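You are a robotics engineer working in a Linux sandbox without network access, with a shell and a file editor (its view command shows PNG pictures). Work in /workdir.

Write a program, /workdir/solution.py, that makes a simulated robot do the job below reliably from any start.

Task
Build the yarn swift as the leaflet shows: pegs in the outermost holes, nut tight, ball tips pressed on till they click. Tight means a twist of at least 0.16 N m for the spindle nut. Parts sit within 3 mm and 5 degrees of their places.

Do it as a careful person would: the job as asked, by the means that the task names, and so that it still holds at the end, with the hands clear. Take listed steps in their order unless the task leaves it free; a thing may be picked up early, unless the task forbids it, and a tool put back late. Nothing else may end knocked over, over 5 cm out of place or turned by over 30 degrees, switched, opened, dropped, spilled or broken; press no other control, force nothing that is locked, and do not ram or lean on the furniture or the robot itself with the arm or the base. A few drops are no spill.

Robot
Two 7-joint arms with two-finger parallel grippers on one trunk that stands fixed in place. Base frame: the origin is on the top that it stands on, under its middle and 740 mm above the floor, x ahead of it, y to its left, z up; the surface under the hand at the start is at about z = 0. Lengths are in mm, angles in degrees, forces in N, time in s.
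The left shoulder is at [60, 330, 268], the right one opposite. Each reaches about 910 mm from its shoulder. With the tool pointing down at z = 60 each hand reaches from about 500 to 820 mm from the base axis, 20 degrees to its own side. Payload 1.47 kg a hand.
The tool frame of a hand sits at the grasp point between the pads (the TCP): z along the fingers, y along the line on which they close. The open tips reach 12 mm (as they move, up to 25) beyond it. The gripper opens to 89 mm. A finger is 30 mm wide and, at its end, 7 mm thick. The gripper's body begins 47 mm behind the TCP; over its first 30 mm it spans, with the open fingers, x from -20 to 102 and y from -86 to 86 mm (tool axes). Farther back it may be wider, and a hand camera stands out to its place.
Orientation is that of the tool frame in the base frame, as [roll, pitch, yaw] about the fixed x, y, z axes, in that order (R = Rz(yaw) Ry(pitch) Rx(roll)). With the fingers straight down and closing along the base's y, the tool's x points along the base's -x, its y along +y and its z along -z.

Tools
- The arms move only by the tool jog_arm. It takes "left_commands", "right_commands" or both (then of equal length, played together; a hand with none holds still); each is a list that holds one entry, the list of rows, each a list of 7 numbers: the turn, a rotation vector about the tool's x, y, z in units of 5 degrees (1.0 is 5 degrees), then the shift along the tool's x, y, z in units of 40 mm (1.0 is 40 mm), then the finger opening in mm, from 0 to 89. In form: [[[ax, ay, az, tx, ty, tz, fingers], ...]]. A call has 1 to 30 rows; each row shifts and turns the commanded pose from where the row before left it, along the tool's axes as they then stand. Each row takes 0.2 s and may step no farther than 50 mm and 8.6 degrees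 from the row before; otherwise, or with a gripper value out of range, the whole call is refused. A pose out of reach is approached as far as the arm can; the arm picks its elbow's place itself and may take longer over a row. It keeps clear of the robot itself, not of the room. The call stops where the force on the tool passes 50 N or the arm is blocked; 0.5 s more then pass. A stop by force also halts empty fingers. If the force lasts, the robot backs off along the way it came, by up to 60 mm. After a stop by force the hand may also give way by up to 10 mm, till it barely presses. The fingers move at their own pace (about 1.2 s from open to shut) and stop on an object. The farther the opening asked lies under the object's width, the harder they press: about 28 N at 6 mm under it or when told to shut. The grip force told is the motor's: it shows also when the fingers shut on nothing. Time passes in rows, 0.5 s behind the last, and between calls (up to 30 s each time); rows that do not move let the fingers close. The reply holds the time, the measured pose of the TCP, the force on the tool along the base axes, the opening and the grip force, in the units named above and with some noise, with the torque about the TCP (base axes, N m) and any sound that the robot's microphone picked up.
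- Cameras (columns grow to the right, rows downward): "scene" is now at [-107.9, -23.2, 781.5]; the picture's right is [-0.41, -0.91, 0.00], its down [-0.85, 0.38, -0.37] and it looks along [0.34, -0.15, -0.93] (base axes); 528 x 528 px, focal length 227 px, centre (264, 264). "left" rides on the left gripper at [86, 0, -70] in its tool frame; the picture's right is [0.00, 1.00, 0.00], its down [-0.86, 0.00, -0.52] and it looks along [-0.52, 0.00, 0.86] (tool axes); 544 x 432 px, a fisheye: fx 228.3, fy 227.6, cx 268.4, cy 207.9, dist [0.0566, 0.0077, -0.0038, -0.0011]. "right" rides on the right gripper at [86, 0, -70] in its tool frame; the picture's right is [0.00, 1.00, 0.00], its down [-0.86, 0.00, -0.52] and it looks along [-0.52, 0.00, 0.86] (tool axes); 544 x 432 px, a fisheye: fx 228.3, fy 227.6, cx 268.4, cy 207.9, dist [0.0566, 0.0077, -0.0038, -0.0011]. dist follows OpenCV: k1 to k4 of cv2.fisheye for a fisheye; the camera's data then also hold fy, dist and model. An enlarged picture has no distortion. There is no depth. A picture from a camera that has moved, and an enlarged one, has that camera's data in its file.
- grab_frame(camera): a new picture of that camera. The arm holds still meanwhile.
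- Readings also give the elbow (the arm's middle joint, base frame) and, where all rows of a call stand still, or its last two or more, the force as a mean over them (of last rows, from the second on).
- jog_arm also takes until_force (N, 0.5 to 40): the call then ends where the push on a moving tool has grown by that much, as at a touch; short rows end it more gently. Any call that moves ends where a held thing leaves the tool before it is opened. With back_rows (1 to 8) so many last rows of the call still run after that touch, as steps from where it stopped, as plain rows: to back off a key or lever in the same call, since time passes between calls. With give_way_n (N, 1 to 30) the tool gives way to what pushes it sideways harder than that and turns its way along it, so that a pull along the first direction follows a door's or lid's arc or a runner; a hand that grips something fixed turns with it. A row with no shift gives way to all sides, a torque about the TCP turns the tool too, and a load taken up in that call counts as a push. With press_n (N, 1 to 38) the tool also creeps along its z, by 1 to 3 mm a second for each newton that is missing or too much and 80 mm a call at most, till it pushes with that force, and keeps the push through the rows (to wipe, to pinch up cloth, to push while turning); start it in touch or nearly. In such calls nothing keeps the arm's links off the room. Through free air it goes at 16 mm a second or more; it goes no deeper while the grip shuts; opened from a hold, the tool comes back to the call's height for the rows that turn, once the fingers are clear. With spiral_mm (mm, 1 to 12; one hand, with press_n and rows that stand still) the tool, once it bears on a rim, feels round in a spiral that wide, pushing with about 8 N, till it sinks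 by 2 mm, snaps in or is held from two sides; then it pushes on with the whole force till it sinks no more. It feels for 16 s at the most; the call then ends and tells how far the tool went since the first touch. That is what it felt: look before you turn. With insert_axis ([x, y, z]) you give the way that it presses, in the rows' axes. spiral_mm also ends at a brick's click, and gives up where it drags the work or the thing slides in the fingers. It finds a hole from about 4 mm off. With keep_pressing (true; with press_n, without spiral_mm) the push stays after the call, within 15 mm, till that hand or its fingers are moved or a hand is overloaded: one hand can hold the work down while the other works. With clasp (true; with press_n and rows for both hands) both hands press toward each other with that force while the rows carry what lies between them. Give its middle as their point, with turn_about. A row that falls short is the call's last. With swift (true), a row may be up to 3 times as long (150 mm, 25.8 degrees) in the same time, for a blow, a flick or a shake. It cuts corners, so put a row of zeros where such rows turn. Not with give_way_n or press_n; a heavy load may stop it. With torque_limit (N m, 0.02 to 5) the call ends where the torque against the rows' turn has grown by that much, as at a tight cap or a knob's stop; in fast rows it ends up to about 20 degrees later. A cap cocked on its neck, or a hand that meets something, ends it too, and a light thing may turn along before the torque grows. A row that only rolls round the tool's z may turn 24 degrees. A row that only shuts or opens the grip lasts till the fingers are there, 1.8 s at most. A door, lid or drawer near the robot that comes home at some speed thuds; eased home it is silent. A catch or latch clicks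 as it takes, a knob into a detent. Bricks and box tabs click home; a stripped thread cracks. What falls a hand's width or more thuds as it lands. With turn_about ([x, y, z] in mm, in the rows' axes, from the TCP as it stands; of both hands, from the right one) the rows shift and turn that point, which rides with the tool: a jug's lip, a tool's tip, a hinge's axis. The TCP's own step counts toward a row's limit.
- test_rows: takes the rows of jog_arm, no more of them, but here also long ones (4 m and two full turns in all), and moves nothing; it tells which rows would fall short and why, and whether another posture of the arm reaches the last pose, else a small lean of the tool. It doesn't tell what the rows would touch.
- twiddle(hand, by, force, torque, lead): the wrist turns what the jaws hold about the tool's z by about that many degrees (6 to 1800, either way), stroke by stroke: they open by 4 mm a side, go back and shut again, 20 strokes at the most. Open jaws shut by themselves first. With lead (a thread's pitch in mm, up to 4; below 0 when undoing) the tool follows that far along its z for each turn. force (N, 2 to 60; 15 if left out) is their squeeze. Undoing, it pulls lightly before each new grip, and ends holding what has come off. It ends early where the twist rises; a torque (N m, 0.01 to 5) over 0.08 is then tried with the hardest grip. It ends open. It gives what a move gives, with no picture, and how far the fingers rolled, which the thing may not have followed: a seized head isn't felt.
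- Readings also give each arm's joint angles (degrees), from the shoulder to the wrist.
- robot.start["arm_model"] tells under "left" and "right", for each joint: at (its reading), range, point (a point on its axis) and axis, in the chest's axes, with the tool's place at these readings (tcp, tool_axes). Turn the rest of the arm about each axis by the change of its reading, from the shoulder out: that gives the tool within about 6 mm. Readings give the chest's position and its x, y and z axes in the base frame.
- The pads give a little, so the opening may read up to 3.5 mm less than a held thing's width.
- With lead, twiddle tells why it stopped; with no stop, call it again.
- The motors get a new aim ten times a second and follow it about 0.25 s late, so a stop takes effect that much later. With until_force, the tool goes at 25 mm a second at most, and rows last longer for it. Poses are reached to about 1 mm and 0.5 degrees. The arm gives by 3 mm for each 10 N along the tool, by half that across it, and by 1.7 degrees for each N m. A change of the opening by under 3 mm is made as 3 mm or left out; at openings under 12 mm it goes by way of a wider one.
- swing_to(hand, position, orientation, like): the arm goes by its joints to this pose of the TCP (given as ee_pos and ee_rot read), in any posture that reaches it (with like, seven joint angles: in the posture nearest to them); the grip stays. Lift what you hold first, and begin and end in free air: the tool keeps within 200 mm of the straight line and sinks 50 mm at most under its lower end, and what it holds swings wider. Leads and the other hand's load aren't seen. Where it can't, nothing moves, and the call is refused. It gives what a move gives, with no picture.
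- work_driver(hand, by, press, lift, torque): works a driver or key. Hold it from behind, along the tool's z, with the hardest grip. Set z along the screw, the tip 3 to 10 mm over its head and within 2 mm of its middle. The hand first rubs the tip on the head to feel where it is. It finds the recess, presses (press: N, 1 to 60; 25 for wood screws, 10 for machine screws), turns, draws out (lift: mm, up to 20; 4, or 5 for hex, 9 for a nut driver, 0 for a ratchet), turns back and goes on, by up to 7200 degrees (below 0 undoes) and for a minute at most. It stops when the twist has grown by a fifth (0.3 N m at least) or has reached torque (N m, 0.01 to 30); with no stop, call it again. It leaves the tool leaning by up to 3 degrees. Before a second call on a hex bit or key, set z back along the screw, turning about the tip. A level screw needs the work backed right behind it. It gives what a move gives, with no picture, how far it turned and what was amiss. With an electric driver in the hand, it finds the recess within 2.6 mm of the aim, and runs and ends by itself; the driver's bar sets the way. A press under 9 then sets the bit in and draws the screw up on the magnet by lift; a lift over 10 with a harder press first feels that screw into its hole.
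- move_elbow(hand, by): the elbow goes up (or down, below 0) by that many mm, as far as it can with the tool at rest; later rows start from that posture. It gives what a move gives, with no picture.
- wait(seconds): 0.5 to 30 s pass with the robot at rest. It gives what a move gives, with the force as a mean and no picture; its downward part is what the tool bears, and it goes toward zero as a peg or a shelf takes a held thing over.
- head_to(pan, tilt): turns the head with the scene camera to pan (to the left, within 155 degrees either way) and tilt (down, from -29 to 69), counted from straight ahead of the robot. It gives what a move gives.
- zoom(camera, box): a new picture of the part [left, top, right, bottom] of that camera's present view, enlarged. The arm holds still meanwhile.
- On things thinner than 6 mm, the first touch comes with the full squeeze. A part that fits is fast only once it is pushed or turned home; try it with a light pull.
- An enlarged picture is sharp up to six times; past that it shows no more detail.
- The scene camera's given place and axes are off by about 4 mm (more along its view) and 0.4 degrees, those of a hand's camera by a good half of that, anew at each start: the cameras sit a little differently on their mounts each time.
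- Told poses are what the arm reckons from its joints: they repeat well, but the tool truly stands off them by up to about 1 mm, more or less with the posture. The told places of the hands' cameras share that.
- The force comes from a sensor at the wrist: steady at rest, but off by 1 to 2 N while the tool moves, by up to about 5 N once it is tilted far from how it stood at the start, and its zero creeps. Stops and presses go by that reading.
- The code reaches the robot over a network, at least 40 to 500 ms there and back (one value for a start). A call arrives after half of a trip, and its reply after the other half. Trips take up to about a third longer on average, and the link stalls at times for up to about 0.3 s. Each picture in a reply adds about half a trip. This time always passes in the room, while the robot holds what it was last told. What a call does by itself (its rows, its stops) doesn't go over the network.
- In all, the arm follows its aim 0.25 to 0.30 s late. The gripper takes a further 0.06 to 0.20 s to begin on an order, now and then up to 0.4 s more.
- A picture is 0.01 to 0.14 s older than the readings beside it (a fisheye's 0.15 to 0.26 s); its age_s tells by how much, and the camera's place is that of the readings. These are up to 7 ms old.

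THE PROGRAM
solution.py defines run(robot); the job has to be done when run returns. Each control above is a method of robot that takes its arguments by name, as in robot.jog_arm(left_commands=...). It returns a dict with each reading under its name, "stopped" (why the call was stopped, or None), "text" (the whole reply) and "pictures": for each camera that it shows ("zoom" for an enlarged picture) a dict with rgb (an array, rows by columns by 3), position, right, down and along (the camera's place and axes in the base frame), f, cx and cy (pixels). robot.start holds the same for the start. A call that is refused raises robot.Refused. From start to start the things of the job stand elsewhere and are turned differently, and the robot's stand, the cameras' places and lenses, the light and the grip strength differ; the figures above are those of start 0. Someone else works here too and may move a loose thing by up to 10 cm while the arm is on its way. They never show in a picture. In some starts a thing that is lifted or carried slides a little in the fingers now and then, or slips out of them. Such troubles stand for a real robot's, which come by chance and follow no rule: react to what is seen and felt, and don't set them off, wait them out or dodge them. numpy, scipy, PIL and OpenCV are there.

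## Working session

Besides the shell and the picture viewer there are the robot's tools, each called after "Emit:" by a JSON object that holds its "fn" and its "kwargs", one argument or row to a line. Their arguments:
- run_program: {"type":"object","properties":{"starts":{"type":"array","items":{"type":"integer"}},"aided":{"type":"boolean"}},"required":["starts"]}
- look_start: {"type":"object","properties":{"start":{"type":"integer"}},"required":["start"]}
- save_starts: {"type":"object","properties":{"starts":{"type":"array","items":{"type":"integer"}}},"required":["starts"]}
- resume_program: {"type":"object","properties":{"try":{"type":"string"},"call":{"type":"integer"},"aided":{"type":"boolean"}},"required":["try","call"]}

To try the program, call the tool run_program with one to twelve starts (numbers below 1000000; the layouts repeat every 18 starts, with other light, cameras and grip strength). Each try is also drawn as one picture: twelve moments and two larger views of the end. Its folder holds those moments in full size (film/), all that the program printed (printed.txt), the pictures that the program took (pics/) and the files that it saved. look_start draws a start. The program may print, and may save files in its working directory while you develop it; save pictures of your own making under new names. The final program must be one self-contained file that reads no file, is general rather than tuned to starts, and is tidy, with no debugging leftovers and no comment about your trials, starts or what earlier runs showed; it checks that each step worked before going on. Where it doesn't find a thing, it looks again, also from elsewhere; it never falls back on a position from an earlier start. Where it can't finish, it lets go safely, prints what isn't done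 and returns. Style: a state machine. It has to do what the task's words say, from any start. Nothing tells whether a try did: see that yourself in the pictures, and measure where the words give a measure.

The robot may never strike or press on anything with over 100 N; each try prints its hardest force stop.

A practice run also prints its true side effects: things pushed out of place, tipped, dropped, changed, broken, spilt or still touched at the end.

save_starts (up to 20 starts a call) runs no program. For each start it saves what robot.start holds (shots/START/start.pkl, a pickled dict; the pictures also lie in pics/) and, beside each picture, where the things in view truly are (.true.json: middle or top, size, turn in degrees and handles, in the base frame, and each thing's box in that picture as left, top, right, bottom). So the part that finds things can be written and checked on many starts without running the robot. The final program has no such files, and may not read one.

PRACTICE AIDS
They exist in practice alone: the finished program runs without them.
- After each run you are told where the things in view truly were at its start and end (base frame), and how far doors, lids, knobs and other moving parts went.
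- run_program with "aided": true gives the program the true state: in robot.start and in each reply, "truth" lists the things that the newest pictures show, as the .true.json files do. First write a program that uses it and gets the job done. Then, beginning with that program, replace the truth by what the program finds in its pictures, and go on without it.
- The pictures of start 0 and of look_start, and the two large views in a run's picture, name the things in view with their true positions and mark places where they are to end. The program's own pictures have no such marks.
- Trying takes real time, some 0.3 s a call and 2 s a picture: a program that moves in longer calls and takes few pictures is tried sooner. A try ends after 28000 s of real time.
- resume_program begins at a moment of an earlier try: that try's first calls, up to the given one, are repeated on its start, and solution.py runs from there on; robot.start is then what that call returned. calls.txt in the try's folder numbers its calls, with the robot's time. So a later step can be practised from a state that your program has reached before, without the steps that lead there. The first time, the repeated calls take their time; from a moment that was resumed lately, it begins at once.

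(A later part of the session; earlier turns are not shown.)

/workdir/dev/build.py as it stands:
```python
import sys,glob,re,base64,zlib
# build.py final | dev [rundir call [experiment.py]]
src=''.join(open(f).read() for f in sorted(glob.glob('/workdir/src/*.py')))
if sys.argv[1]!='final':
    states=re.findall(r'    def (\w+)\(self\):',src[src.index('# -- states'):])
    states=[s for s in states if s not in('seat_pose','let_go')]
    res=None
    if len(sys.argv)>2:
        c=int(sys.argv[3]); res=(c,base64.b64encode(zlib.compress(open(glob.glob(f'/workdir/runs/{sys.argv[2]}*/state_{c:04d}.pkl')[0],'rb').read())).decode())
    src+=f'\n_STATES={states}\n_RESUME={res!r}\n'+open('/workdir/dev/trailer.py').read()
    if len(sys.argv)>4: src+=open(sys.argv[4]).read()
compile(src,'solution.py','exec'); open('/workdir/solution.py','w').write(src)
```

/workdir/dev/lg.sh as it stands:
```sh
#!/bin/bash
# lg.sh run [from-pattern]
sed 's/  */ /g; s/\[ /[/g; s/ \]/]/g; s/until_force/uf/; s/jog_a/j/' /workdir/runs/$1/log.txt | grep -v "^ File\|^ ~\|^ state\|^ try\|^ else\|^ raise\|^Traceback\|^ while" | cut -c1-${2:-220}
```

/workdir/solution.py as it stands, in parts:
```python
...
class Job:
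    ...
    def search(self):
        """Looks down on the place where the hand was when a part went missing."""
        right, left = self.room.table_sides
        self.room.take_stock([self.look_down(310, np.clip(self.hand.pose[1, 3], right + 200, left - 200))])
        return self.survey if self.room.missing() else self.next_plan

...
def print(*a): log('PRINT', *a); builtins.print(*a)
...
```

```bash
cd /workdir; cat src/50_plan.py
```

```text
# ---------------------------------------------------------------- planning

HOVER, LIFT, FINGER_PLAY, FINGER_HALF = 70., 10., 14., 15.
ARM_LEVEL = 70.
QUARTERS = (0, 90, 180, 270)
LOWER_ARM, UPPER_ARM, NUT = 4, 5, 7
TALL = ('base', 'peg')

# A step of the leaflet: the part, the step whose part carries it, and its place on that part.
Step = namedtuple('Step', 'name on place')
STEPS = [
    Step('base', None, np.eye(4)),
    Step('foot', 0, upright((0, 0, 0), 90)),
    Step('spacer', 0, frame((0, 0, 22))),
    Step('washer', 0, frame((0, 0, 62))),
    Step('lower arm', 0, frame((0, 0, ARM_LEVEL))),
    Step('upper arm', LOWER_ARM, upright((0, 0, 0), 90)),
    Step('washer', 0, frame((0, 0, ARM_LEVEL + 18))),
    Step('nut', 0, frame((0, 0, ARM_LEVEL + 28))),
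    *(Step('peg', arm, upright(flat(yaw) * PEG_RADIUS + UP * 18, yaw))
      for arm in (LOWER_ARM, UPPER_ARM) for yaw in (0, 180)),
    *(Step('ball', peg, frame((0, 0, PEG_SHOULDER))) for peg in range(8, 12)),
]

# How a part is taken: the width between the fingers, how low their tips may go, and the choices
# of lean, of the place along a bar and of the camera's heading.
Grip = namedtuple('Grip', 'width floor leans offsets headings', defaults=((0,), (0,)))
GRIPS = {
    'base': Grip(8.2, 58, (0, 15, 28), (0,), range(0, 180, 15)),
    'foot': Grip(40, 2.5, (0, 12), (68,)),
    'lower arm': Grip(34, 2, (0, 12, -12), (44, 70), (180, 0)),
    'upper arm': Grip(34, 2, (0, 12, -12), (44, 70), (180, 0)),
    'spacer': Grip(38, 27, (0, 12, -12)),
    'washer': Grip(32, 1, (0, 7, -7)),
    'nut': Grip(30.5, 3, (0,)),
    'peg': Grip(14, 45, (0, 15, -15, 30)),
    'ball': Grip(27.8, 1.5, (0, 12, -12)),
}
# Leans, and holds off the pads' middle, that only serve to fetch a small part out of a tight corner.
STEEP_LEANS, EDGE_OFFSETS = (12, 20, 27, 33, -20, -27, -35, -45), (0, 9, -9)
# The hand can lean this far either way at the table, so it rights a fallen part by up to their difference.
LEAST_LEAN, MOST_LEAN = -62, 33
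FALLEN_LEANS = (LEAST_LEAN, -45, -20, 0, 20, MOST_LEAN)
FALLEN_OFFSETS = {'base': (34, 60), 'peg': (6, -24, 34), 'ball': (-2,)}
DRAG, DRAG_LEANS = 45., (0, 15, 30, -15, -30, -45, -58)
DRAG_OFFSETS = {'base': (45, -45), 'lower arm': (45, -45), 'foot': (0, 50, -50), 'upper arm': (0, 50, -50),
                'washer': (0, 9), 'nut': (0, 9)}

# A push fit: the heights over its seat at which a part meets its mate, gets tight, stays on by itself
# and is handed over to the fingertips; the steps of force that lead it in, and the most that the fingers' hold bears.
PushFit = namedtuple('PushFit', 'meets tight stays enough forces firm')
PUSH_FITS = {'peg': PushFit(PEG_STEM, 12.5, 10.5, 4, (7, 11, 14), 14),
             'ball': PushFit(PEG_TOP - PEG_SHOULDER, 9.5, 8, 4.5, (3.5, 5, 6.5), 10)}
PUSH_TILT = 7.


def hover_over(part, picks, slant):
    """From where the hand comes to a part: from over it or, slanting, along the fingers."""
    if part.name in TALL:
        return raised(picks, HOVER * (2 if part.fallen else 1))
    return raised(picks, LIFT) @ frame(UP * (LIFT - HOVER)) if slant else raised(picks, HOVER)


class Move(namedtuple('Move', 'score hand part width hold pick put slant drags', defaults=(False,))):
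    """hold is the tool's pose in the part's frame; pick and put are the tool's poses in the room."""

    @property
    def hover(self):
        return hover_over(self.part, self.pick, self.slant)


def grips_of(part, cornered):
    """The grips to try on a part; more of them if it lies where the usual ones don't reach it."""
    grip = GRIPS[part.name]
    if part.fallen:
        offsets = FALLEN_OFFSETS.get(part.name, (0,))
        grip = Grip(44 if part.name == 'spacer' else grip.width, 1.5, FALLEN_LEANS, offsets, (180, 0))
        return [grip if cornered else grip._replace(offsets=offsets[:1], headings=(180,))]
    if cornered and not part.kind.length:
        return [grip._replace(leans=STEEP_LEANS), grip._replace(leans=(0, 7, -7), offsets=EDGE_OFFSETS)]
    return [grip]


def holds_of(part, grip):
    """Tool poses in a part's frame, each with its drawback."""
    found, toll = [], .06 if part.fallen else 12 / max(*grip.leans, 1)
    own_bar = obstacles_of('base', np.eye(4))[:1] if part.name == 'base' else []
    for lean, offset, heading in product(grip.leans, grip.offsets, grip.headings):
        # The fingers' lower corner stands so near that their slanting edge meets the part low down.
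        side, a = math.copysign(1, lean), math.radians(abs(lean))
        beside = min(FINGER_HALF * math.cos(a), min(part.kind.top / 4 - 1, 4) / max(math.tan(a), .01))
        corner = downward((offset, 0, grip.floor) + flat(heading) * side * beside, heading, lean)
        hold = inv(part.rest) @ corner @ frame((-side * FINGER_HALF, 0, -tip_reach(grip.width)))
        if gaps(own_bar, placed(hold, gripper_balls(grip.width + FINGER_PLAY))) > 2:
            found.append((hold, abs(lean) * toll + abs(offset - grip.offsets[0]) / 3))
    return found


def spins(name, pose):
    """A part's pose at each heading that will do as well."""
    turns = upright((0, 0, 0), np.arange(0., 360, 180 if KINDS[name].length else 15))
    return frame(place_of(pose), turns[:, :3, :3] @ pose[:3, :3])


def alike(part):
    """The poses in which a part would lie just as it does."""
    return spins(part.name, part.pose) if abs(part.pose[2, 2]) > .99 else part.pose[None]


def needs_righting(part):
    return part.fallen and part.name not in TALL


def next_poses(part, target):
    """Where a part may go next: to the target or, if it has to be righted first, less tilted to where it lies."""
    if not needs_righting(part):
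        return spins(part.name, target)
    now = round(tilt_of(part.pose))
    least = now + LEAST_LEAN - MOST_LEAN
    tilt = min([rest for rest in RESTS[part.name] if least <= rest < now], default=least)
    return spins(part.name, part.ground @ resting(part.name, tilt))


def rise_over(name, target):
    """How far over its place a part is brought, so that the camera sees that place."""
    if name in PUSH_FITS or tilt_of(target) > 5 or target[2, 3] < 1 and name != 'foot':
        return 60.
    return SPINDLE_TOP - target[2, 3] + (30 if KINDS[name].length else 62 if name == 'spacer' else 42)


def ease(room, hand, stops, obstacles, opening):
    """How well a hand can work at each of some poses: a score and the joint angles.

    stops holds these poses and, alike, the others that it passes on the same errand without a change of posture.
    """
    q, ok = hand.chain.inverse(np.concatenate(stops))
    first, gap = q[:len(stops[0])], np.full(len(q), -1.)
    ok &= abs(q - np.tile(first, (len(stops), 1))).max(1) < 70
    if ok.any():
        gap[ok] = room.clearance(hand, q[ok], obstacles, gripper_balls(opening))
    score = np.minimum(gap, 20) - np.maximum(abs(q[:, 6]) - 60, 0) / 20 - np.maximum(abs(q[:, 3] - 104) - 64, 0) / 2
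    return np.where(gap > 2, score, -np.inf).reshape(len(stops), -1).min(0), first


def stops_for(room, name, puts, target):
    """The tool's poses over a part's place, on it and, where it is pushed on, with the cross tipped."""
    stops = [puts, raised(puts, rise_over(name, target))]
    if name in PUSH_FITS and target[2, 3] > ARM_LEVEL:
        hub = place_of(room.named('base')[0].pose) + UP * ARM_LEVEL
        stops.append(tipping(hub, place_of(target), PUSH_TILT) @ puts)
    return stops


def moves_for(room, hand, part, targets, cornered=False, slant=False):
    """Ways for one hand to bring a part to one of the target poses, which share one place."""
    grips, target = grips_of(part, cornered), targets[0]
    obstacles, opening = room.obstacles(hand, without=[part]), grips[0].width + FINGER_PLAY
    below = [p for p in room.parts if p.fitted and norm(place_of(p.pose)[:2] - place_of(target)[:2]) < 10]
    beside = room.obstacles(hand, without=[part] + below)
    found = []
    for hold, drawback in (entry for grip in grips for entry in holds_of(part, grip)):
        picks, puts = alike(part) @ hold, targets @ hold
        if not LEAST_LEAN - 1 < math.degrees(math.atan2(-puts[0, 2, 0], -puts[0, 2, 2])) < MOST_LEAN + 1:
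            continue
        pick_scores, pick_q = ease(room, hand, [picks, hover_over(part, picks, slant)], obstacles, opening)
        if pick_scores.max() == -np.inf:
            continue
        put_scores, put_q = ease(room, hand, stops_for(room, part.name, puts, target), beside, opening)
        scores = pick_scores[:, None] + put_scores - abs(pick_q[:, None, 6] - put_q[:, 6]) / 40 - drawback
        for i, j in zip(*np.unravel_index(np.argsort(-scores, None)[:4], scores.shape)):
            if scores[i, j] > -np.inf:
                found.append(Move(scores[i, j], hand, part, grips[0].width, hold, picks[i], puts[j], slant))
    return found


def can_carry(room, move):
    """Whether a free way leads to a part that has strayed, and from where a part is lifted to where it is lowered."""
    hand, name, load_pose = move.hand, move.part.name, inv(move.hold)
    ends = np.stack([move.hover, raised(move.put, rise_over(name, move.put @ load_pose))])
    q, empty = hand.chain.inverse(ends)[0], gripper_balls(hand.width)
    if move.part.misses and room.route(hand, hand.joints, q[0], room.obstacles(hand), empty) is None:
        return False
    if move.drags:
        return True
    balls = np.vstack([gripper_balls(move.width), placed(load_pose, part_balls(name))])
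    obstacles = room.obstacles(hand, without=[move.part])
    return room.clearance(hand, q, obstacles, balls).min() > 1 and room.route(hand, *q, obstacles, balls) is not None


def best_of(room, moves):
    return next((move for move in sorted(moves, key=lambda move: -move.score)[:8] if can_carry(room, move)), None)


def moves_toward(room, hand, parts, target):
    return [move for part in parts for move in moves_for(room, hand, part, next_poses(part, target))]


def rank_sites(room, hand, near):
    """Poses for the base foot near a pose, by the room that they leave the swift and the hand."""
    base, = room.named('base')
    grid = lattice(np.arange(-100., 241, 10), np.arange(-200., 201, 10), np.arange(-85., 86, 5))
    sites = upright(place_of(near) + grid * [1, 1, 0], yaw_of(near) + grid[:, 2])
    fixed = room.walls() + MAST + room.columns()
    lying = fixed + room.shapes(p for p in room.parts if p is not base)
    standing = fixed + room.shapes(room.named('leaflet', 'rack'))
    standing += [post(*place_of(p.pose)[:2], 60 if p.kind.length else 30, 0, 200)
                 for p in room.named('lower arm', 'upper arm', 'washer', 'nut', 'peg', 'ball')]

    def cross(radii, z, radius):
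        return np.array([(*(flat(yaw) * r)[:2], z, radius) for yaw in QUARTERS for r in radii])

    ends = placed(sites, cross([PEG_RADIUS], 0, 0))[..., :2]
    spans = norm(ends - hand.chain.shoulder[:2])
    score = np.minimum.reduce([norm(place_of(sites)[:, :2] - hand.chain.shoulder[:2]) - 195,
                               spans.min(1) - 130, 620 - spans.max(1), ends[..., 0].min(1) - 60,
                               ends[..., 1].min(1) - room.table_sides[0], room.table_sides[1] - ends[..., 1].max(1)])
    for obstacles, balls in ((lying, cross(range(30, 140, 26), 11, 22)),
                             (standing, np.vstack([cross(range(80, 210, 25), 78, 19), cross([PEG_RADIUS], 170, 25)]))):
        open_ = score > 0
        score[open_] = np.minimum(score[open_], gaps(obstacles, placed(sites[open_], balls)))
    score = np.minimum(score, 45) - norm(grid[:, :2]) / 60 - abs(grid[:, 2]) / 40 - 999 * (score < 5)
    while score.max() > -100:
        best = score.argmax()
        yield sites[best]
        score[norm((grid - grid[best]) * [1, 1, 2]) < 35] = -999


def landings(room, worker, part, target):
    """The part as it would lie at free places from which the worker can bring it on; the handiest first."""
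    room, (right, left) = copy(room), room.table_sides
    room.parts = [other for other in room.parts if other is not part]
    taken = MAST + room.columns() + room.shapes(room.parts)
    spots = lattice(np.arange(60., 520, 30), np.arange(right + 60, left - 60, 30), [0.])
    spots = spots[gaps(taken, placed(frame(spots), np.array([(0, 0, z, 60) for z in (10, 70, 130)]))) > 0]
    spots = spots[np.argsort(norm(spots - place_of(part.pose + target) / 2))]
    for spot, turn in product(spots[:120:5], (0, 45, -45, 90) if part.fallen or part.kind.length else (0,)):
        landing = Part(part.name, upright(spot, heading_of(worker.chain.shoulder - spot) + turn) @ part.rest)
        balls = placed(landing.pose, part_balls(part.name))
        if (room.on_table(balls) and gaps(taken, balls) > 15
                and any(move.score > 10 for move in moves_toward(room, worker, [landing], target))):
            yield landing


def best_relay(room, worker, parts, target, slant):
    """A move that sets one of the parts down where the worker can take it."""
    for hand, part in product(sorted(room.hands, key=lambda h: h is not worker), parts):
        choices = (moves_for(room, hand, part, alike(landing), True, slant)
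                   for landing in islice(landings(room, worker, part, target), 12))
        for moves in islice(filter(None, choices), 4):
            move = best_of(room, moves)
            if move:
                return move
    return None


def ways_out(room, part):
    """The best free shifts along the table for a cornered part, each with the room that it has after it."""
    taken = [o._replace(pad=40) for o in MAST + room.columns()] + room.shapes(p for p in room.parts if p is not part)
    ways = DRAG * flat(np.arange(0., 360, 15))
    poses = shifted(part.pose, np.linspace(0, 1, 8)[:, None, None] * ways)
    free = gaps(taken, placed(poses, part_balls(part.name)))
    open_ = (free[0] < 50) & (free.min(0) > np.minimum(free[0], 8) - 2)
    open_ &= room.on_table(place_of(part.pose) + 2 * ways[:, None])
    return sorted(zip(ways[open_], free[-1, open_]), key=lambda entry: -entry[1])[:3]


def best_drag(room, parts):
    """A move that slides one of the parts out of a tight corner under the shut fingertips."""
    found = []
    for hand, part in product(room.hands, parts):
        kind, width, obstacles = part.kind, GRIPS[part.name].width, room.obstacles(hand, without=[part])
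        offsets, headings, leans = lattice(DRAG_OFFSETS.get(part.name, (0,)), range(0, 360, 15), DRAG_LEANS).T
        top = place_of(part.ground) + UP * 2 * carry(part.pose, UP * (kind.bottom + kind.top) / 2)[2]
        for (way, free), slant in product(ways_out(room, part), (False, True)):
            picks = downward(top + np.outer(offsets, part.pose[:3, 0] if kind.length else unit(way)), headings, leans)
            picks = picks @ frame(np.outer(np.sign(leans), (-FINGER_HALF, 0, 0)) - UP * SHUT_TIP)
            puts = shifted(picks, way)
            stops = [picks, puts, hover_over(part, puts, slant), hover_over(part, picks, slant)]
            scores = np.minimum(ease(room, hand, stops, obstacles, 0)[0],
                                ease(room, hand, stops[-1:], obstacles, width + FINGER_PLAY)[0])
            scores += free - abs(leans) / 4 - abs(offsets) / 8
            i = scores.argmax()
            if scores[i] > -np.inf:
                hold = inv(part.pose) @ picks[i]
                found.append(Move(scores[i], hand, part, width, hold, picks[i], puts[i], slant, drags=True))
    return best_of(room, found)


def rehearse(room, hand, site):
    """How many of the steps a hand can do with the base at a site."""
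    room, built = copy(room), []
    room.parts = [copy(part) for part in room.parts]
    for step in STEPS:
        target = site if step.on is None else built[step.on].pose @ step.place
        spare = [part for part in room.named(step.name) if not part.fitted]
        move = best_of(room, moves_toward(room, hand, spare, target))
        part = move.part if move else spare[0]
        if not move and (part.kind.length and not part.misses or not any(landings(room, hand, part, target))):
            break
        part.pose, part.fitted = target, True
        built.append(part)
    return len(built)
```

```bash
cd /workdir; sed -n 1,380p src/60_job.py
```

```text
# ---------------------------------------------------------------- the job

TABLE_LENGTH = 1400.
SURVEY_BOX, SURVEY_LEVEL = [130, 0, 410, 245], 430.
# Sets of places to look down from: x, and the distances from the table's right edge.
VIEWS = ((310, (260, 710, 1160)), (250, (200, 530, 870, 1200)), (380, (330, 620, 910, 1200)))
ARM_END = [Block(-60, 20, 33.6, -18, 0), Bore(0, 0, 5.05)]
PEG_END = [Drum(80, 7, PEG_SHOULDER, 7, 'top'), *STUD]
NUT_PITCH, NUT_TWIST = 1.25, .23
# Where to try a part that catches on an edge: along the fingers and across them.
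SIDESTEPS = ((0, 0), (1.3, 0), (-1.3, 0), (0, 1.3), (0, -1.3), (2.4, 0), (-2.4, 0))
# How far a part is moved to and fro each time that it catches on the spindle.
WRIGGLES = (1.3, 2, 1.3, 2, 2.6, 2.6)
# The forces that press a part home, each with the lean that rolls it if it stays stuck.
PRESSES = ((18, 5), (22, 9), (27, 11), (34, 11))
# For each step: how many troubles, choices of a move and turns of the cross are borne.
TROUBLES, CHOICES, SQUARINGS = 12, 18, 4


def sidestep(pose, count):
    along, across = SIDESTEPS[count % len(SIDESTEPS)]
    return shifted(pose, along * np.cross(UP, pose[:3, 1]) + across * pose[:3, 1])


class Job:
    """The state machine. Each state is a method that returns the next one."""

    def __init__(self, robot):
        readings = {key: value for key, value in robot.start.items() if key != 'pictures'}
        self.hands = [Hand(robot, name, readings) for name in ('left', 'right')]
        self.room = Room(self.hands, table_sides([Picture(robot.start['pictures']['scene'])]))
        self.built, self.parked = [], set()
        self.worker = self.site = self.part = self.move = self.target = None
        self.hand, self.free_level, self.way_up = self.hands[0], 0., UP
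        self.aside = self.offered = self.home = False
        self.surveys = self.troubles = self.choices = self.catches = self.squarings = 0

    @property
    def step(self):
        return STEPS[len(self.built)]

    @property
    def stand(self):
        return self.built[:LOWER_ARM]

    @property
    def cross(self):
        """The arms with all that they carry."""
        return self.built[LOWER_ARM:]

    @property
    def complete(self):
        return len(self.built) == len(STEPS)

    @property
    def place(self):
        """Where the present step's part belongs."""
        return self.site if self.step.on is None else self.built[self.step.on].pose @ self.step.place

    @property
    def next_plan(self):
        """The state that plans anew; the base's site is open till the base stands on it."""
        return self.plan_site if not self.built else self.measure_swift if self.troubles else self.choose

    # -- moving

    def park(self, hand):
        if hand.name in self.parked:
            return
        foot = hand.chain.shoulder * [1, 1, 0]
        for azimuth in np.sign(foot[1]) * np.array([60, 30, 0]):
            pose = downward(foot + flat(azimuth) * 250 + UP * 560, azimuth)
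            if self.room.clearance(hand, hand.chain.inverse(pose)[0], self.room.walls(), gripper_balls(89))[0] > 25:
                break
        self.room.travel(hand, pose)
        self.parked.add(hand.name)

    def park_others(self, hand):
        for other in self.hands:
            if other is not hand:
                self.park(other)

    def send(self, hand, pose):
        """Brings a hand to a pose in free air, with the other one out of the way."""
        self.park_others(hand)
        self.parked.discard(hand.name)
        self.hand, self.free_level, self.way_up = hand, 0., UP
        self.room.travel(hand, pose)
        self.free_level = pose[2, 3]

    def aim_at(self, target):
        self.move = self.move._replace(put=target @ inv(self.target) @ self.move.put)
        self.target = target

    def seat_pose(self):
        """The tool's pose with the held part in its place."""
        return self.move.put @ inv(self.move.hold) @ inv(self.hand.load_pose)

    def close_on_part(self):
        self.hand.set_fingers(0)
        if abs(self.hand.width + 1.5 - self.move.width) > 3.5:
            raise Trouble(f'the fingers did not close on the {self.part.name}')

    def let_go(self):
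        """Opens the fingers and rises to where the camera sees the part."""
        hand, part = self.hand, self.part
        if hand.load:
            level = upright(place_of(self.target), yaw_of(hand.pose @ hand.load_pose))
            part.pose = self.target if tilt_of(self.target) > 45 else level
        hand.set_fingers(self.move.width + 12)
        hand.load = None
        level = self.free_level if self.aside else max(self.target[2, 3] + part.kind.top, SPINDLE_TOP) + 50
        hand.move(raised(hand.aim, level - hand.pose[2, 3]), 15)

    def come_down(self):
        """Feels the way down to just over the pose at which the part is taken."""
        self.hand.move(self.move.hover)
        self.hand.move(raised(self.move.pick, LIFT), 5, until_force=8)

    def rise(self):
        """Takes the hand back up to the free air, the way it came down."""
        hand = self.hand
        for way, most in ((UP, LIFT), (self.way_up / self.way_up[2], None)):
            hand.glide(shifted(hand.aim, way * np.clip(self.free_level - hand.pose[2, 3], 0, most)), 6)

    def touch_down(self, goal, step=1., force=3.):
        """Lowers the hand to a little under a goal. Tells whether it touched on the way."""
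        hand = self.hand
        stopped = hand.glide(raised(hand.aim, goal[2, 3] - 4 - hand.pose[2, 3]), step, until_force=force)
        self.feel_load()
        return bool(stopped)

    def feel_load(self):
        if self.hand.load and not self.hand.holding:
            raise Trouble(f'the {self.part.name} has left the fingers')

    def slide_down(self, goal, slack, wriggles):
        """Lowers the held part along the spindle, wriggling it where it catches. Tells whether it came near goal."""
        hand = self.hand
        for reach in (0, *wriggles):
            if reach:
                low = raised(hand.aim, -2.5)
                hand.jog([*shifted(low, reach * flat(np.repeat(np.arange(8) * 135., 2))), low])
            if hand.pose[2, 3] < goal[2, 3] + 12 or not self.touch_down(raised(goal, 9), 2.5, 6):
                self.touch_down(goal, 1.2, 4)
            if hand.pose[2, 3] < goal[2, 3] + slack:
                return True
        return False

    def enter(self, height):
        """Leads the held part over the spindle's end, which it meets at a height over its seat."""
        rim, self.offered = raised(self.seat_pose(), height), True
        for count in range(len(SIDESTEPS)):
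            self.hand.home_in(raised(sidestep(rim, count), 4))
            if self.slide_down(raised(rim, -6), 2, WRIGGLES[:2]):
                return
            self.hand.move(raised(self.hand.aim, 10))
        raise Trouble(f'the {self.part.name} did not go over the spindle')

    def start_push(self, seat, rim, free):
        """Leads the hand from over the rim to the height at which the fit gets tight, and takes up the cross's play."""
        self.hand.home_in(raised(seat, rim + 3))
        self.hand.move(raised(self.hand.aim, free - rim - 3), 1)
        return Push(self.hand, place_of(self.built[LOWER_ARM].pose), seat, free)

    # -- measuring

    def look_down(self, x, y):
        """A wide picture of the table from high over a place."""
        self.send(min(self.hands, key=lambda h: abs(h.chain.shoulder[1] - y)), downward((x, y, SURVEY_LEVEL), 0))
        if self.worker is None:
            self.hand.check_camera()
        return self.hand.zoom(SURVEY_BOX)

    def measure(self, part):
        """Measures a part that lies under the hand. One that went missing may have fallen over."""
        kind, strayed = part.kind, bool(part.misses) and part.name in RESTS
        middle = carry(part.pose, UP * (50 if part.name == 'base' else kind.top / 2))
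        radius = 70 if kind.length else max(kind.width, kind.top * .8) / 2 + 20
        picture = self.hand.look(middle, radius * (1.4 if strayed else 1))
        if strayed:
            found = fit_rest(picture, part)
            if found.support > SEEN:
                part.pose = found.pose
            elif part.fallen:
                raise Trouble(f'the {part.name} is not where it was seen')
        if not part.fallen:
            self.measure_upright(part, picture)

    def measure_upright(self, part, picture):
        """Measures a part that rests as it should. A bar may turn out to be its twin."""
        kind, name = part.kind, part.name

        def fitted(as_name):
            return fit([picture], KINDS[as_name].solids, part.pose,
                       (8, 8, 3, 0, 0, 3) if kind.length else (8, 8, 0, 0, 0, 0), (15, 15, 0))

        if kind.length:
            notched, plain = TWINS[kind.patch]
            sign = SPINDLE if notched == 'base' else [Notch(kind.width / 2 + 1.8, kind.width, kind.top)]
            name = notched if shows(picture, sign, fitted(notched).pose) > FAINT else plain
        found = fitted(name)
        centre = SPINDLE if name == 'base' else KINDS[name].solids[-1:]
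        if found.support < SEEN or kind.length and shows(picture, centre, found.pose) < SEEN:
            raise Trouble(f'the {part.name} is not where it was seen')
        if name != part.name:
            twin, = self.room.named(name)
            if twin.fitted:
                raise Trouble(f'the {part.name} is not recognised')
            twin.name, part.name = part.name, name
        shift = place_of(found.pose - part.pose) * [1, 1, 0]
        if name == 'peg':
            rack, = self.room.named('rack')
            rack.pose = shifted(rack.pose, shift)
            self.room.fill_rack()
        else:
            part.pose = frame(place_of(part.pose) + shift, found.pose[:3, :3])

    def measure_load(self, carried):
        """Measures where the fingers have taken their part or, once it was carried, how far it has slid in them."""
        hand = self.hand
        part, pose = hand.load, hand.pose @ hand.load_pose
        kind, long = part.kind, part.kind.length > 0 or part.name == 'peg'
        reach = 45 if kind.length else max(kind.width, kind.top * .7) / 2 + 22
        pictures = [hand.look(carry(pose, UP * kind.top * .6), reach)]
        if kind.length:
            pictures.append(hand.look(carry(pose, (kind.length / 4 + 40, 0, kind.top)), 60))
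        if carried:
            pads = frame(carry(inv(hand.load_pose), UP * 15))
            found = fit(pictures, kind.solids, pose, (0, .4, 3, 0, 2 * long, 0), (0, 0, 9), pads)
        else:
            found = fit(pictures, kind.solids, pose, (3, .4, 0, 0, 0, 0), (5, 0, 0))
        if kind.length:
            found = fit(pictures[:1], kind.solids[-1:], found.pose, (2, 1, 0, 0, 0, 0), (2, 0, 0))
        if found.support < (SEEN if carried else FAINT):
            raise Trouble(f'the {part.name} is not in the fingers as it was taken')
        hand.load_pose = inv(hand.pose) @ found.pose

    def locate(self, what, solids, pose, height):
        """Measures how far something that lies under the hand is from the pose it should have."""
        pictures = [self.hand.look(place_of(pose) + UP * height, 26)]
        spread = (5, 5, 0, 0, 0, 2 * (solids is ARM_END))
        found = best_fit(fit(pictures, solids, pose, spread, (reach, reach, 0)) for reach in (4, 9, 15))
        if solids is ARM_END and found.support > SEEN:
            found = fit(pictures, solids[1:], found.pose, (5, 5, 0, 0, 0, 0), (3, 3, 0))
        if found.support < CLEAR:
            raise Trouble(f'the {what} is not where it was')
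        return place_of(found.pose - pose)

    def measure_spindle(self):
        self.shift_swift(self.locate('spindle', SPINDLE, self.built[0].pose, SPINDLE_TOP - 4))

    def seek_spindle(self):
        """Seeks the spindle all round its place, as the swift may have been pushed aside."""
        pose, near = self.built[0].pose, range(-100, 101, 20)
        pictures = [self.hand.look(place_of(pose) + UP * SPINDLE_TOP, 130)]
        found = best_fit(fit(pictures, SPINDLE, guess, (5, 5, 0, 0, 0, 0), (11, 11, 0))
                         for guess in shifted(pose, lattice(near, near, [0])))
        if found.support > CLEAR:
            self.shift_swift(place_of(found.pose - pose))

    def measure_seat(self):
        """Measures the spindle, hole or stud that the present part goes onto."""
        if self.step.name not in PUSH_FITS:
            self.measure_spindle()
            return self.aim_at(self.place)
        place, hub = self.place, place_of(self.built[LOWER_ARM].pose)
        shift = (self.locate('hole', ARM_END, place, 0) if self.step.name == 'peg' else
                 self.locate('stud', PEG_END, self.built[self.step.on].pose, PEG_TOP - 5))
        self.turn_parts(self.cross, wrap(heading_of(place_of(place) + shift - hub) - heading_of(place_of(place) - hub)))
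        return self.aim_at(shifted(place, shift))

    def shift_swift(self, by):
        for part in self.built:
            part.pose = shifted(part.pose, by)

    def spin(self, by):
        """A turn about the spindle."""
        hub = place_of(self.built[0].pose)
        return upright(hub, by) @ frame(-hub)

    def can_turn(self, by):
        """Whether the cross would stand clear of the robot and the leaflet after a turn."""
        balls = np.vstack([placed(self.spin(by) @ part.pose, part_balls(part.name)) for part in self.cross])
        return gaps(MAST + self.room.columns() + self.room.shapes(self.room.named('leaflet')), balls) > 3

    def turn_parts(self, parts, by):
        for part in parts:
            part.pose = self.spin(by) @ part.pose

    # -- states

    def survey(self):
        """Looks down on the whole table."""
        right, (x, ys) = self.room.table_sides[0], VIEWS[self.surveys % len(VIEWS)]
        self.surveys += 1
        pictures = [self.look_down(x, right + y) for y in ys]
        right = min(right, table_sides(pictures)[0])
        self.room.table_sides = right, right + TABLE_LENGTH
        self.room.take_stock(pictures)
        for peg in self.room.named('peg'):
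            if peg.pose is None:
                peg.misses.clear()
        self.room.fill_rack()
        if self.room.missing():
            raise Trouble(f'the {self.room.missing()[0].name} was not found')
        if self.worker is None:
            leaflet, = self.room.named('leaflet')
            near, far = sorted(self.room.named('base', 'foot'), key=lambda p: norm(place_of(p.pose - leaflet.pose)))
            near.name, far.name = 'base', 'foot'
        return self.next_plan

    def search(self):
        """Looks down on the place where the hand was when a part went missing."""
        right, left = self.room.table_sides
        self.room.take_stock([self.look_down(310, np.clip(self.hand.pose[1, 3], right + 200, left - 200))])
        return self.survey if self.room.missing() else self.next_plan

    def plan_site(self):
        """Picks the hand that builds, and a place for the base that leaves room for every step."""
        base, = self.room.named('base')
        first = [*base.misses, base.pose][0]
        self.worker = min(self.hands, key=lambda h: norm(h.chain.shoulder - place_of(first)))
        self.park_others(self.worker)
        most = 0
        for site in islice(rank_sites(self.room, self.worker, first), 8):
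            steps = rehearse(self.room, self.worker, site)
            if steps > most:
                self.site, most = site, steps
            if most == len(STEPS):
                break
        if not most:
            raise Trouble('there is no room to build the swift')
        return self.choose

    def choose(self):
        """Picks a part for the next step and the way to take it. If need be it is first righted or set down nearer."""
        if self.complete:
            return self.finish
        self.choices += 1
        if self.choices > CHOICES:
            return self.give_up
        room, step, target, self.part = self.room, self.step, self.place, None
        self.offered = self.home = False
        spare = [part for part in room.named(step.name) if not part.fitted]
        spare = [part for part in spare if not part.fallen] or spare
        self.park_others(self.worker)
        for room.leeway, slant in ((0., False), (12., False), (12., True)):
            move = best_of(room, moves_toward(room, self.worker, spare, target))
            self.aside = not move or needs_righting(move.part)
            if not move:
                self.park(self.worker)
                move = best_relay(room, self.worker, spare, target, slant)
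            if move:
                break
        if not move and self.troubles:
            move = best_drag(room, [part for part in spare if part not in room.racked()])
        if not move:
            self.part = spare[self.troubles % len(spare)]
            raise Trouble(f'the {step.name} cannot be brought to its place from where it seems to lie')
        self.part, self.move, self.target = move.part, move, move.put @ inv(move.hold) if self.aside else target
        return self.approach

    def approach(self):
        """Measures the part from above. If it is another or lies otherwise than thought, the plan is made anew."""
        hand, part = self.move.hand, self.part
        self.send(hand, self.move.hover)
        self.way_up = place_of(hand.aim - raised(self.move.pick, LIFT))
        hand.set_fingers(self.move.width + FINGER_PLAY)
        name, before = part.name, part.pose
        self.measure(part)
        turned = abs(tilt_of(part.pose) - tilt_of(before)) > 1 or norm(turn_between(before, part.pose)) > 8
        if turned or part.name != name:
            return self.next_plan
        self.move = self.move._replace(pick=part.pose @ inv(before) @ self.move.pick)
        return self.drag if self.move.drags else self.pick

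    def drag(self):
```

```bash
cd /workdir; sed -n 380,700p src/60_job.py
```

```text
    def drag(self):
        """Slides a part into the open, with the shut fingertips on its top."""
        hand, move = self.hand, self.move
        hand.set_fingers(0)
        self.come_down()
        if not self.touch_down(raised(move.pick, -3)):
            raise Trouble(f'the fingertips did not meet the {self.part.name}')
        hand.move(raised(hand.aim, -2), 1)
        hand.move(shifted(hand.aim, place_of(move.put - move.pick)), 4, until_force=15)
        self.rise()
        hand.set_fingers(move.width + FINGER_PLAY)
        self.part.pose = self.target
        return self.next_plan

    def pick(self):
        hand, part, pick = self.hand, self.part, self.move.pick
        self.come_down()
        hand.home_in(raised(pick, 4), .6)
        hand.move(raised(hand.aim, pick[2, 3] - hand.pose[2, 3]), 2)
        if hand.thrust > 12:
            raise Trouble(f'the fingers bear on something beside the {part.name}')
        self.close_on_part()
        miss = place_of(inv(hand.pose) @ pick) * [1, 0, 1]
        hand.take(part, frame(miss) @ inv(self.move.hold))
        if not (self.aside or part.fallen or part.name == 'base'):
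            self.measure_load(carried=False)
        hand.move(raised(hand.aim, LIFT), 3)
        hand.move(self.move.hover, 6)
        return self.bring

    def bring(self):
        part = self.part
        if not self.aside:
            self.aim_at(self.place)
        self.send(self.hand, raised(self.move.put, rise_over(part.name, self.target)))
        self.feel_load()
        if self.aside or part.name == 'base':
            return self.set_down
        self.measure_load(carried=True)
        if not part.kind.length:
            self.measure_seat()
        return self.push_in if part.name in PUSH_FITS else self.thread_on

    def set_down(self):
        seat = self.seat_pose()
        self.hand.move(raised(seat, 24))
        self.touch_down(raised(seat, 10), 4, 5)
        self.touch_down(seat)
        self.let_go()
        return self.next_plan if self.aside else self.calibrate

    def thread_on(self):
        notch = self.part.kind.top / 2 if self.part.name in ('foot', 'upper arm') else 0
        self.enter(SPINDLE_TOP - notch - self.target[2, 3])
        return self.start_nut if self.part.name == 'nut' else self.slide_home

    def slide_home(self):
        self.home = self.slide_down(self.seat_pose(), 2.5 if self.part.kind.length else 5, WRIGGLES)
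        if not self.home:
            raise Trouble(f'the {self.part.name} did not go down to its place')
        return self.check

    def start_nut(self):
        self.touch_down(raised(self.hand.aim, -6), .6, 3)
        self.hand.load, self.part.pose = None, self.target
        return self.screw_down

    def screw_down(self):
        hand = self.hand
        for _ in range(6):
            stopped = hand.call('twiddle', hand=hand.name, by=1800, force=15, torque=.07, lead=NUT_PITCH)['stopped']
            hand.aim, hand.opening = hand.pose, hand.width
            if stopped and hand.pose[2, 3] < self.move.put[2, 3] + 3:
                return self.tighten
        raise Trouble('the nut does not run down')

    def tighten(self):
        """Turns the nut by small steps till the wrist feels the twist. Bearing down keeps the base from turning."""
        hand = self.hand
        hand.move(downward(place_of(self.move.put), yaw_of(hand.pose)), 2)
        self.close_on_part()
        hand.move(raised(hand.aim, -2.7), 1)
        rest = hand.reading('ft_torque')[2]
        for _ in range(20):
            hand.jog([hand.aim @ upright((0, 0, 0), turn) for turn in (1.5, 3)])
            if hand.reading('ft_torque')[2] - rest > NUT_TWIST:
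                hand.move(raised(hand.aim, 2.7), 1.5)
                self.home = True
                return self.check
        raise Trouble('the nut does not get tight')

    def push_in(self):
        """Pushes a peg into its hole or a ball onto its stud, till it stays there without the fingers."""
        hand, seat = self.hand, self.seat_pose()
        meets, tight, stays, enough, forces, firm = PUSH_FITS[self.part.name]
        self.offered, hand.clicked = True, False
        push = self.start_push(sidestep(seat, self.catches), meets, tight)
        for force in forces:
            push.press(force, enough)
            if push.height > stays:
                push.rock(1.2)
        push.press(forces[-1] if push.height > stays else firm, enough)
        push.ease_off()
        self.home = hand.clicked
        if self.home:
            return self.check
        with suppress(Trouble):
            self.measure_load(carried=True)
        if hand.pose[2, 3] - self.seat_pose()[2, 3] > stays:
            self.catches += 1
            raise Trouble(f'the {self.part.name} has caught on an edge')
        return self.press_home

    def press_home(self):
        """Presses a peg or a ball the rest of its way with the shut fingertips."""
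        hand, part = self.hand, self.part
        self.let_go()
        hand.set_fingers(0)
        turns, leans = lattice((0, 30, -30), (6, 0, -6)).T
        tips = downward(place_of(part.pose) + UP * part.kind.top, yaw_of(hand.pose) + turns, leans)
        seats = tips @ frame(-UP * SHUT_TIP)
        stops = stops_for(self.room, part.name, seats, part.pose)
        scores = ease(self.room, hand, stops, self.room.obstacles(hand, without=self.built + [part]), 0)[0]
        push = self.start_push(seats[np.argmax(scores - abs(turns) / 9 - abs(leans))], 10, 6)
        for force, lean in PRESSES:
            push.press(force, -6)
            seated = part.name == 'peg' and push.force >= force and push.height < 2.5
            if hand.clicked or seated or push.force < force:
                break
            push.roll(lean)
        push.ease_off()
        hand.move(raised(hand.aim, 30), 10)
        self.home = hand.clicked or seated
        if not self.home:
            raise Trouble(f'the {part.name} does not go home')
        return self.check

    def calibrate(self):
        """Measures the base from several sides, which also corrects the place of the hand's camera."""
        hand, base = self.hand, self.part
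        hand.set_fingers(70)
        azimuth = heading_of(place_of(base.pose) - hand.chain.shoulder)
        tip, pictures = place_of(base.pose) + UP * SPINDLE_TOP, []
        for turn, back, height in ((-110, 0, 55), (0, 0, 55), (110, 0, 55), (70, 70, 45)):
            self.send(hand, downward(tip + UP * height - flat(azimuth + turn) * back, azimuth + turn))
            pictures.append(hand.look(tip - UP * 50, 50))
        hand.mount, pose = fit_mount(pictures, base.kind.solids, base.pose)
        base.pose = upright(place_of(pose) * [1, 1, 0], yaw_of(pose))
        return self.tick_off

    def check(self):
        """Looks whether the part sits in its place, if need be from a second side."""
        hand, part = self.hand, self.part
        kind, loose = part.kind, not self.home
        self.let_go()
        if len(self.built) < NUT:
            with suppress(Trouble):
                self.measure_seat()
            part.pose = frame(place_of(self.target), part.pose[:3, :3])
        solids, height = (PEG_END, PEG_TOP - 5) if part.name == 'peg' else (kind.solids, kind.top)
        for turn in (0, -math.copysign(35, hand.joints[6])):
            if turn:
                hand.move(hand.aim @ upright((0, 0, 0), turn))
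            picture = hand.look(place_of(part.pose) + UP * height, 60 if kind.length else 40)
            found = fit([picture], solids, raised(part.pose, 5 * loose),
                        (3, 3, 5 * loose, 0, 0, 3 * bool(kind.length)), (10, 10, 0))
            if found.support > (SEEN if part.name in PUSH_FITS else FAINT):
                break
        else:
            self.offered = False
            raise Trouble(f'the {part.name} is not in its place')
        if loose and part.name in PUSH_FITS:
            part.pose = shifted(part.pose, place_of(found.pose - part.pose) * [1, 1, 0])
            return self.press_home
        if loose:
            return self.retake
        if part.name == 'nut':
            self.shift_swift(place_of(found.pose - part.pose))
        part.pose = found.pose if part.name in ('peg', 'nut') else frame(place_of(part.pose), found.pose[:3, :3])
        return self.tick_off

    def retake(self):
        """Measures how high a part sits that is loose on the spindle, and takes it again unless it is home."""
        hand, part, kind = self.hand, self.part, self.part.kind
        found = fit([hand.look(place_of(part.pose) + UP * (kind.top + 8), 50)], kind.solids, raised(part.pose, 10),
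                    (.5, .5, 8, 0, 0, 3 * bool(kind.length)), (1, 1, 16))
        if found.support < FAINT:
            raise Trouble(f'the {part.name} is not seen on the spindle')
        over = max(found.pose[2, 3] - part.pose[2, 3], 0)
        self.home = over < 4 and part.name != 'nut'
        if self.home:
            return self.check
        self.send(hand, raised(self.move.put, rise_over(part.name, self.target)))
        hand.move(raised(self.move.put, over), 4, until_force=8)
        if part.name == 'nut':
            return self.screw_down
        self.close_on_part()
        hand.take(part, inv(self.move.hold))
        return self.slide_home

    def tick_off(self):
        self.part.fitted, self.offered = True, False
        self.troubles = self.choices = self.catches = self.squarings = 0
        self.built.append(self.part)
        return self.measure_swift if self.part.name == 'nut' or self.complete else self.choose

    def measure_swift(self):
        """Measures where the swift stands, and how its feet and its cross are turned."""
        hand, top_bar = self.worker, [part for part in self.built if part.kind.length][-1]
        if not hand.load:
            hand.set_fingers(70)
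        hub = place_of(top_bar.pose)
        azimuth = heading_of(hub - hand.chain.shoulder)
        heading = azimuth + wrap(yaw_of(top_bar.pose) - azimuth, 180)
        self.send(hand, downward((*hub[:2], 240 if hand.load else 200), heading))
        try:
            if len(self.built) <= NUT:
                self.measure_spindle()
        except Trouble:
            self.seek_spindle()
            raise
        picture = hand.look(hub + flat(heading) * 70, 200)
        self.turn_parts(self.cross or self.stand, turn_of(picture, top_bar))
        if self.complete:
            self.turn_parts(self.stand, turn_of(picture, self.stand[0]))
            self.site = self.stand[0].pose
        return self.bring if hand.load else self.square_cross if len(self.built) > NUT else self.choose

    def square_cross(self):
        """Leads the cross, with the fingers astride an arm, to where the plan has it and at last over the feet."""
        hand, upper = self.worker, self.built[UPPER_ARM]
        askew, opening = wrap(yaw_of(self.site) - yaw_of(upper.pose), 90), upper.kind.width + FINGER_PLAY
        turn = next(filter(self.can_turn, askew * np.linspace(1, .2, 9)), 0.)
        starts = upper.pose @ upright((0, 0, 0), QUARTERS) @ downward((100, 0, 4 + tip_reach(opening)), 180)
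        stops = [starts, self.spin(turn) @ starts, raised(starts, HOVER)]
        scores = ease(self.room, hand, stops, self.room.obstacles(hand, without=self.built[:NUT]), opening)[0]
        if abs(turn) < 2.5 or self.squarings >= SQUARINGS or scores.max() == -np.inf:
            if abs(askew) > 5:
                print(f'the cross stays askew by {abs(askew):.0f} degrees')
            return self.choose
        self.squarings += 1
        start, end, hover = (poses[scores.argmax()] for poses in stops)
        self.send(hand, hover)
        hand.set_fingers(opening)
        hand.move(start, 6, until_force=5)
        hand.set_fingers(upper.kind.width + 2)
        hand.move(end, 2)
        hand.set_fingers(opening)
        self.rise()
        self.turn_parts(self.cross, turn)
        return self.measure_swift

    def recover(self):
        """Gets the hand into free air. It tries again with what it still holds, or looks for the part."""
        hand, part = self.hand, self.part
        if not hand.holding and hand.opening < 20:
            hand.load = None
            hand.set_fingers(max(hand.width, self.move.width) + FINGER_PLAY if part else 60)
        self.rise()
        if hand.holding:
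            self.offered = False
            if self.troubles % (6 if part.name == 'peg' else 2) == 0 and not self.aside:
                self.move, self.aside = self.move._replace(put=self.move.pick), True
                self.target = self.move.put @ inv(self.move.hold)
            return self.measure_swift if part.name in PUSH_FITS and not self.aside else self.bring
        hand.load = None
        if self.offered:
            part.pose = self.move.put @ inv(self.move.hold)
            return self.check
        self.part = None
        if part and not part.fitted:
            if part in self.room.racked():
                self.room.named('rack')[0].lose()
            part.lose()
        if self.worker and self.room.missing():
            return self.search
        return self.measure_swift if self.built else self.survey

    def give_up(self):
        """Sets down what the hand holds, and tells what is left."""
        hand = self.hand
        print('Not done:', ', '.join(step.name for step in STEPS[len(self.built):]) or 'squaring the cross')
        with suppress(Trouble):
            self.rise()
            if hand.holding:
                self.send(hand, self.move.hover)
                self.touch_down(self.move.pick, 3, 5)
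        with suppress(Trouble):
            hand.load = None
            hand.set_fingers(hand.width + FINGER_PLAY)
            self.rise()
            self.park(hand)

    def finish(self):
        for hand in self.hands:
            self.park(hand)
        print('The yarn swift is built.')

    def run(self, state):
        while state:
            try:
                state = state()
            except Trouble as trouble:
                print(trouble)
                self.troubles += 1
                state = self.recover if self.troubles < TROUBLES else self.give_up


def run(robot):
    job = Job(robot)
    job.run(job.survey)
```

```bash
cd /workdir; cat dev/tr.sh; for s in 102 103 109; do echo == $s; cat runs/048_start$s/printed.txt | head -20; done; ls runs/048_start109 | head -30
```

```text
#!/bin/bash
# tr.sh run [before after width]: the log round each trouble
/workdir/dev/lg.sh $1 ${4:-150} | grep -v "fit_rest\|^PRINT\|push F" | grep -B${2:-6} -A${3:-10} "^TROUBLE"
== 102
the right arm was stopped: stopped (right hand): the held thing left the tool; the commanded pose is now the measured one
The yarn swift is built.
== 103
the left hand was stopped: stopped in row 10 (left hand): the held thing left the tool; the commanded pose is now the measured one
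The yarn swift is built.
== 109
the left arm was stopped: stopped (left hand): the held thing left the tool; the commanded pose is now the measured one
The yarn swift is built.
calls.txt
film
film.png
fit_001.jpg
fit_002.jpg
fit_003.jpg
fit_004.jpg
fit_005.jpg
fit_006.jpg
fit_007.jpg
fit_008.jpg
fit_009.jpg
fit_010.jpg
fit_011.jpg
fit_012.jpg
fit_013.jpg
fit_014.jpg
fit_015.jpg
fit_016.jpg
fit_017.jpg
fit_018.jpg
fit_019.jpg
fit_020.jpg
fit_021.jpg
fit_022.jpg
fit_023.jpg
fit_024.jpg
fit_025.jpg
fit_026.jpg
fit_027.jpg
```

```bash
cd /workdir; python3 dev/build.py final; wc solution.py; awk 'length>120' solution.py | wc -l; cat > tmp/unused.py <<'E'
import ast,collections,re
src=open('/workdir/solution.py').read()
t=ast.parse(src)
loads=collections.Counter(); attrs=collections.Counter()
for n in ast.walk(t):
    if isinstance(n,ast.Name) and isinstance(n.ctx,ast.Load): loads[n.id]+=1
    if isinstance(n,ast.Attribute) and isinstance(n.ctx,ast.Load): attrs[n.attr]+=1
for n in t.body:
    names=[]
    if isinstance(n,(ast.Import,ast.ImportFrom)): names=[(a.asname or a.name) for a in n.names]
    elif isinstance(n,(ast.FunctionDef,ast.ClassDef)): names=[n.name]
    elif isinstance(n,ast.Assign): names=[m.id for tg in n.targets for m in ast.walk(tg) if isinstance(m,ast.Name)]
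    for x in names:
        if not loads[x]: print('unused top',x)
    if isinstance(n,ast.ClassDef):
        for m in n.body:
            if isinstance(m,ast.FunctionDef) and not attrs[m.name] and not m.name.startswith('__'): print('unused method',n.name,m.name)
            if isinstance(m,ast.Assign):
                for x in [k.id for tg in m.targets for k in ast.walk(tg) if isinstance(k,ast.Name)]:
                    if not attrs[x]: print('unused class const',x)
for n in ast.walk(t):
    if isinstance(n,ast.Attribute) and isinstance(n.ctx,ast.Store) and not attrs[n.attr]: print('attr never read',n.attr,n.lineno)
    if isinstance(n,ast.FunctionDef):
        st={m.id for m in ast.walk(n) if isinstance(m,ast.Name) and isinstance(m.ctx,ast.Store)}|{a.arg for a in n.args.args}
        ld={m.id for m in ast.walk(n) if isinstance(m,ast.Name) and isinstance(m.ctx,ast.Load)}
        for x in st-ld-{'_','self'}: print('unused local',n.name,x,n.lineno)
print([l for l in src.split('\n') if re.search(r'open\(|truth|pickle|imwrite|\.save|debug|trial|start \d',l)])
E
python3 tmp/unused.py; grep -n 'print(' solution.py
```

```text
  2126  12254 100304 solution.py
0
unused top run
unused local edges eye 169
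unused local edges eye 182
unused local edges eye 192
unused local edges eye 701
['        trials = fine + [*seeds[i], yaws[scores[:, i].argmax()]]', '        rates = rate(trials[:, :2], trials[:, 2])', '        x, y, yaw = trials[rates >= rates.max() * .97].mean(0)', '    def score(trial):', '        trace = Trace(picture, solids, trial)']
2054:                print(f'the cross stays askew by {abs(askew):.0f} degrees')
2097:        print('Not done:', ', '.join(step.name for step in STEPS[len(self.built):]) or 'squaring the cross')
2112:        print('The yarn swift is built.')
2119:                print(trouble)
```

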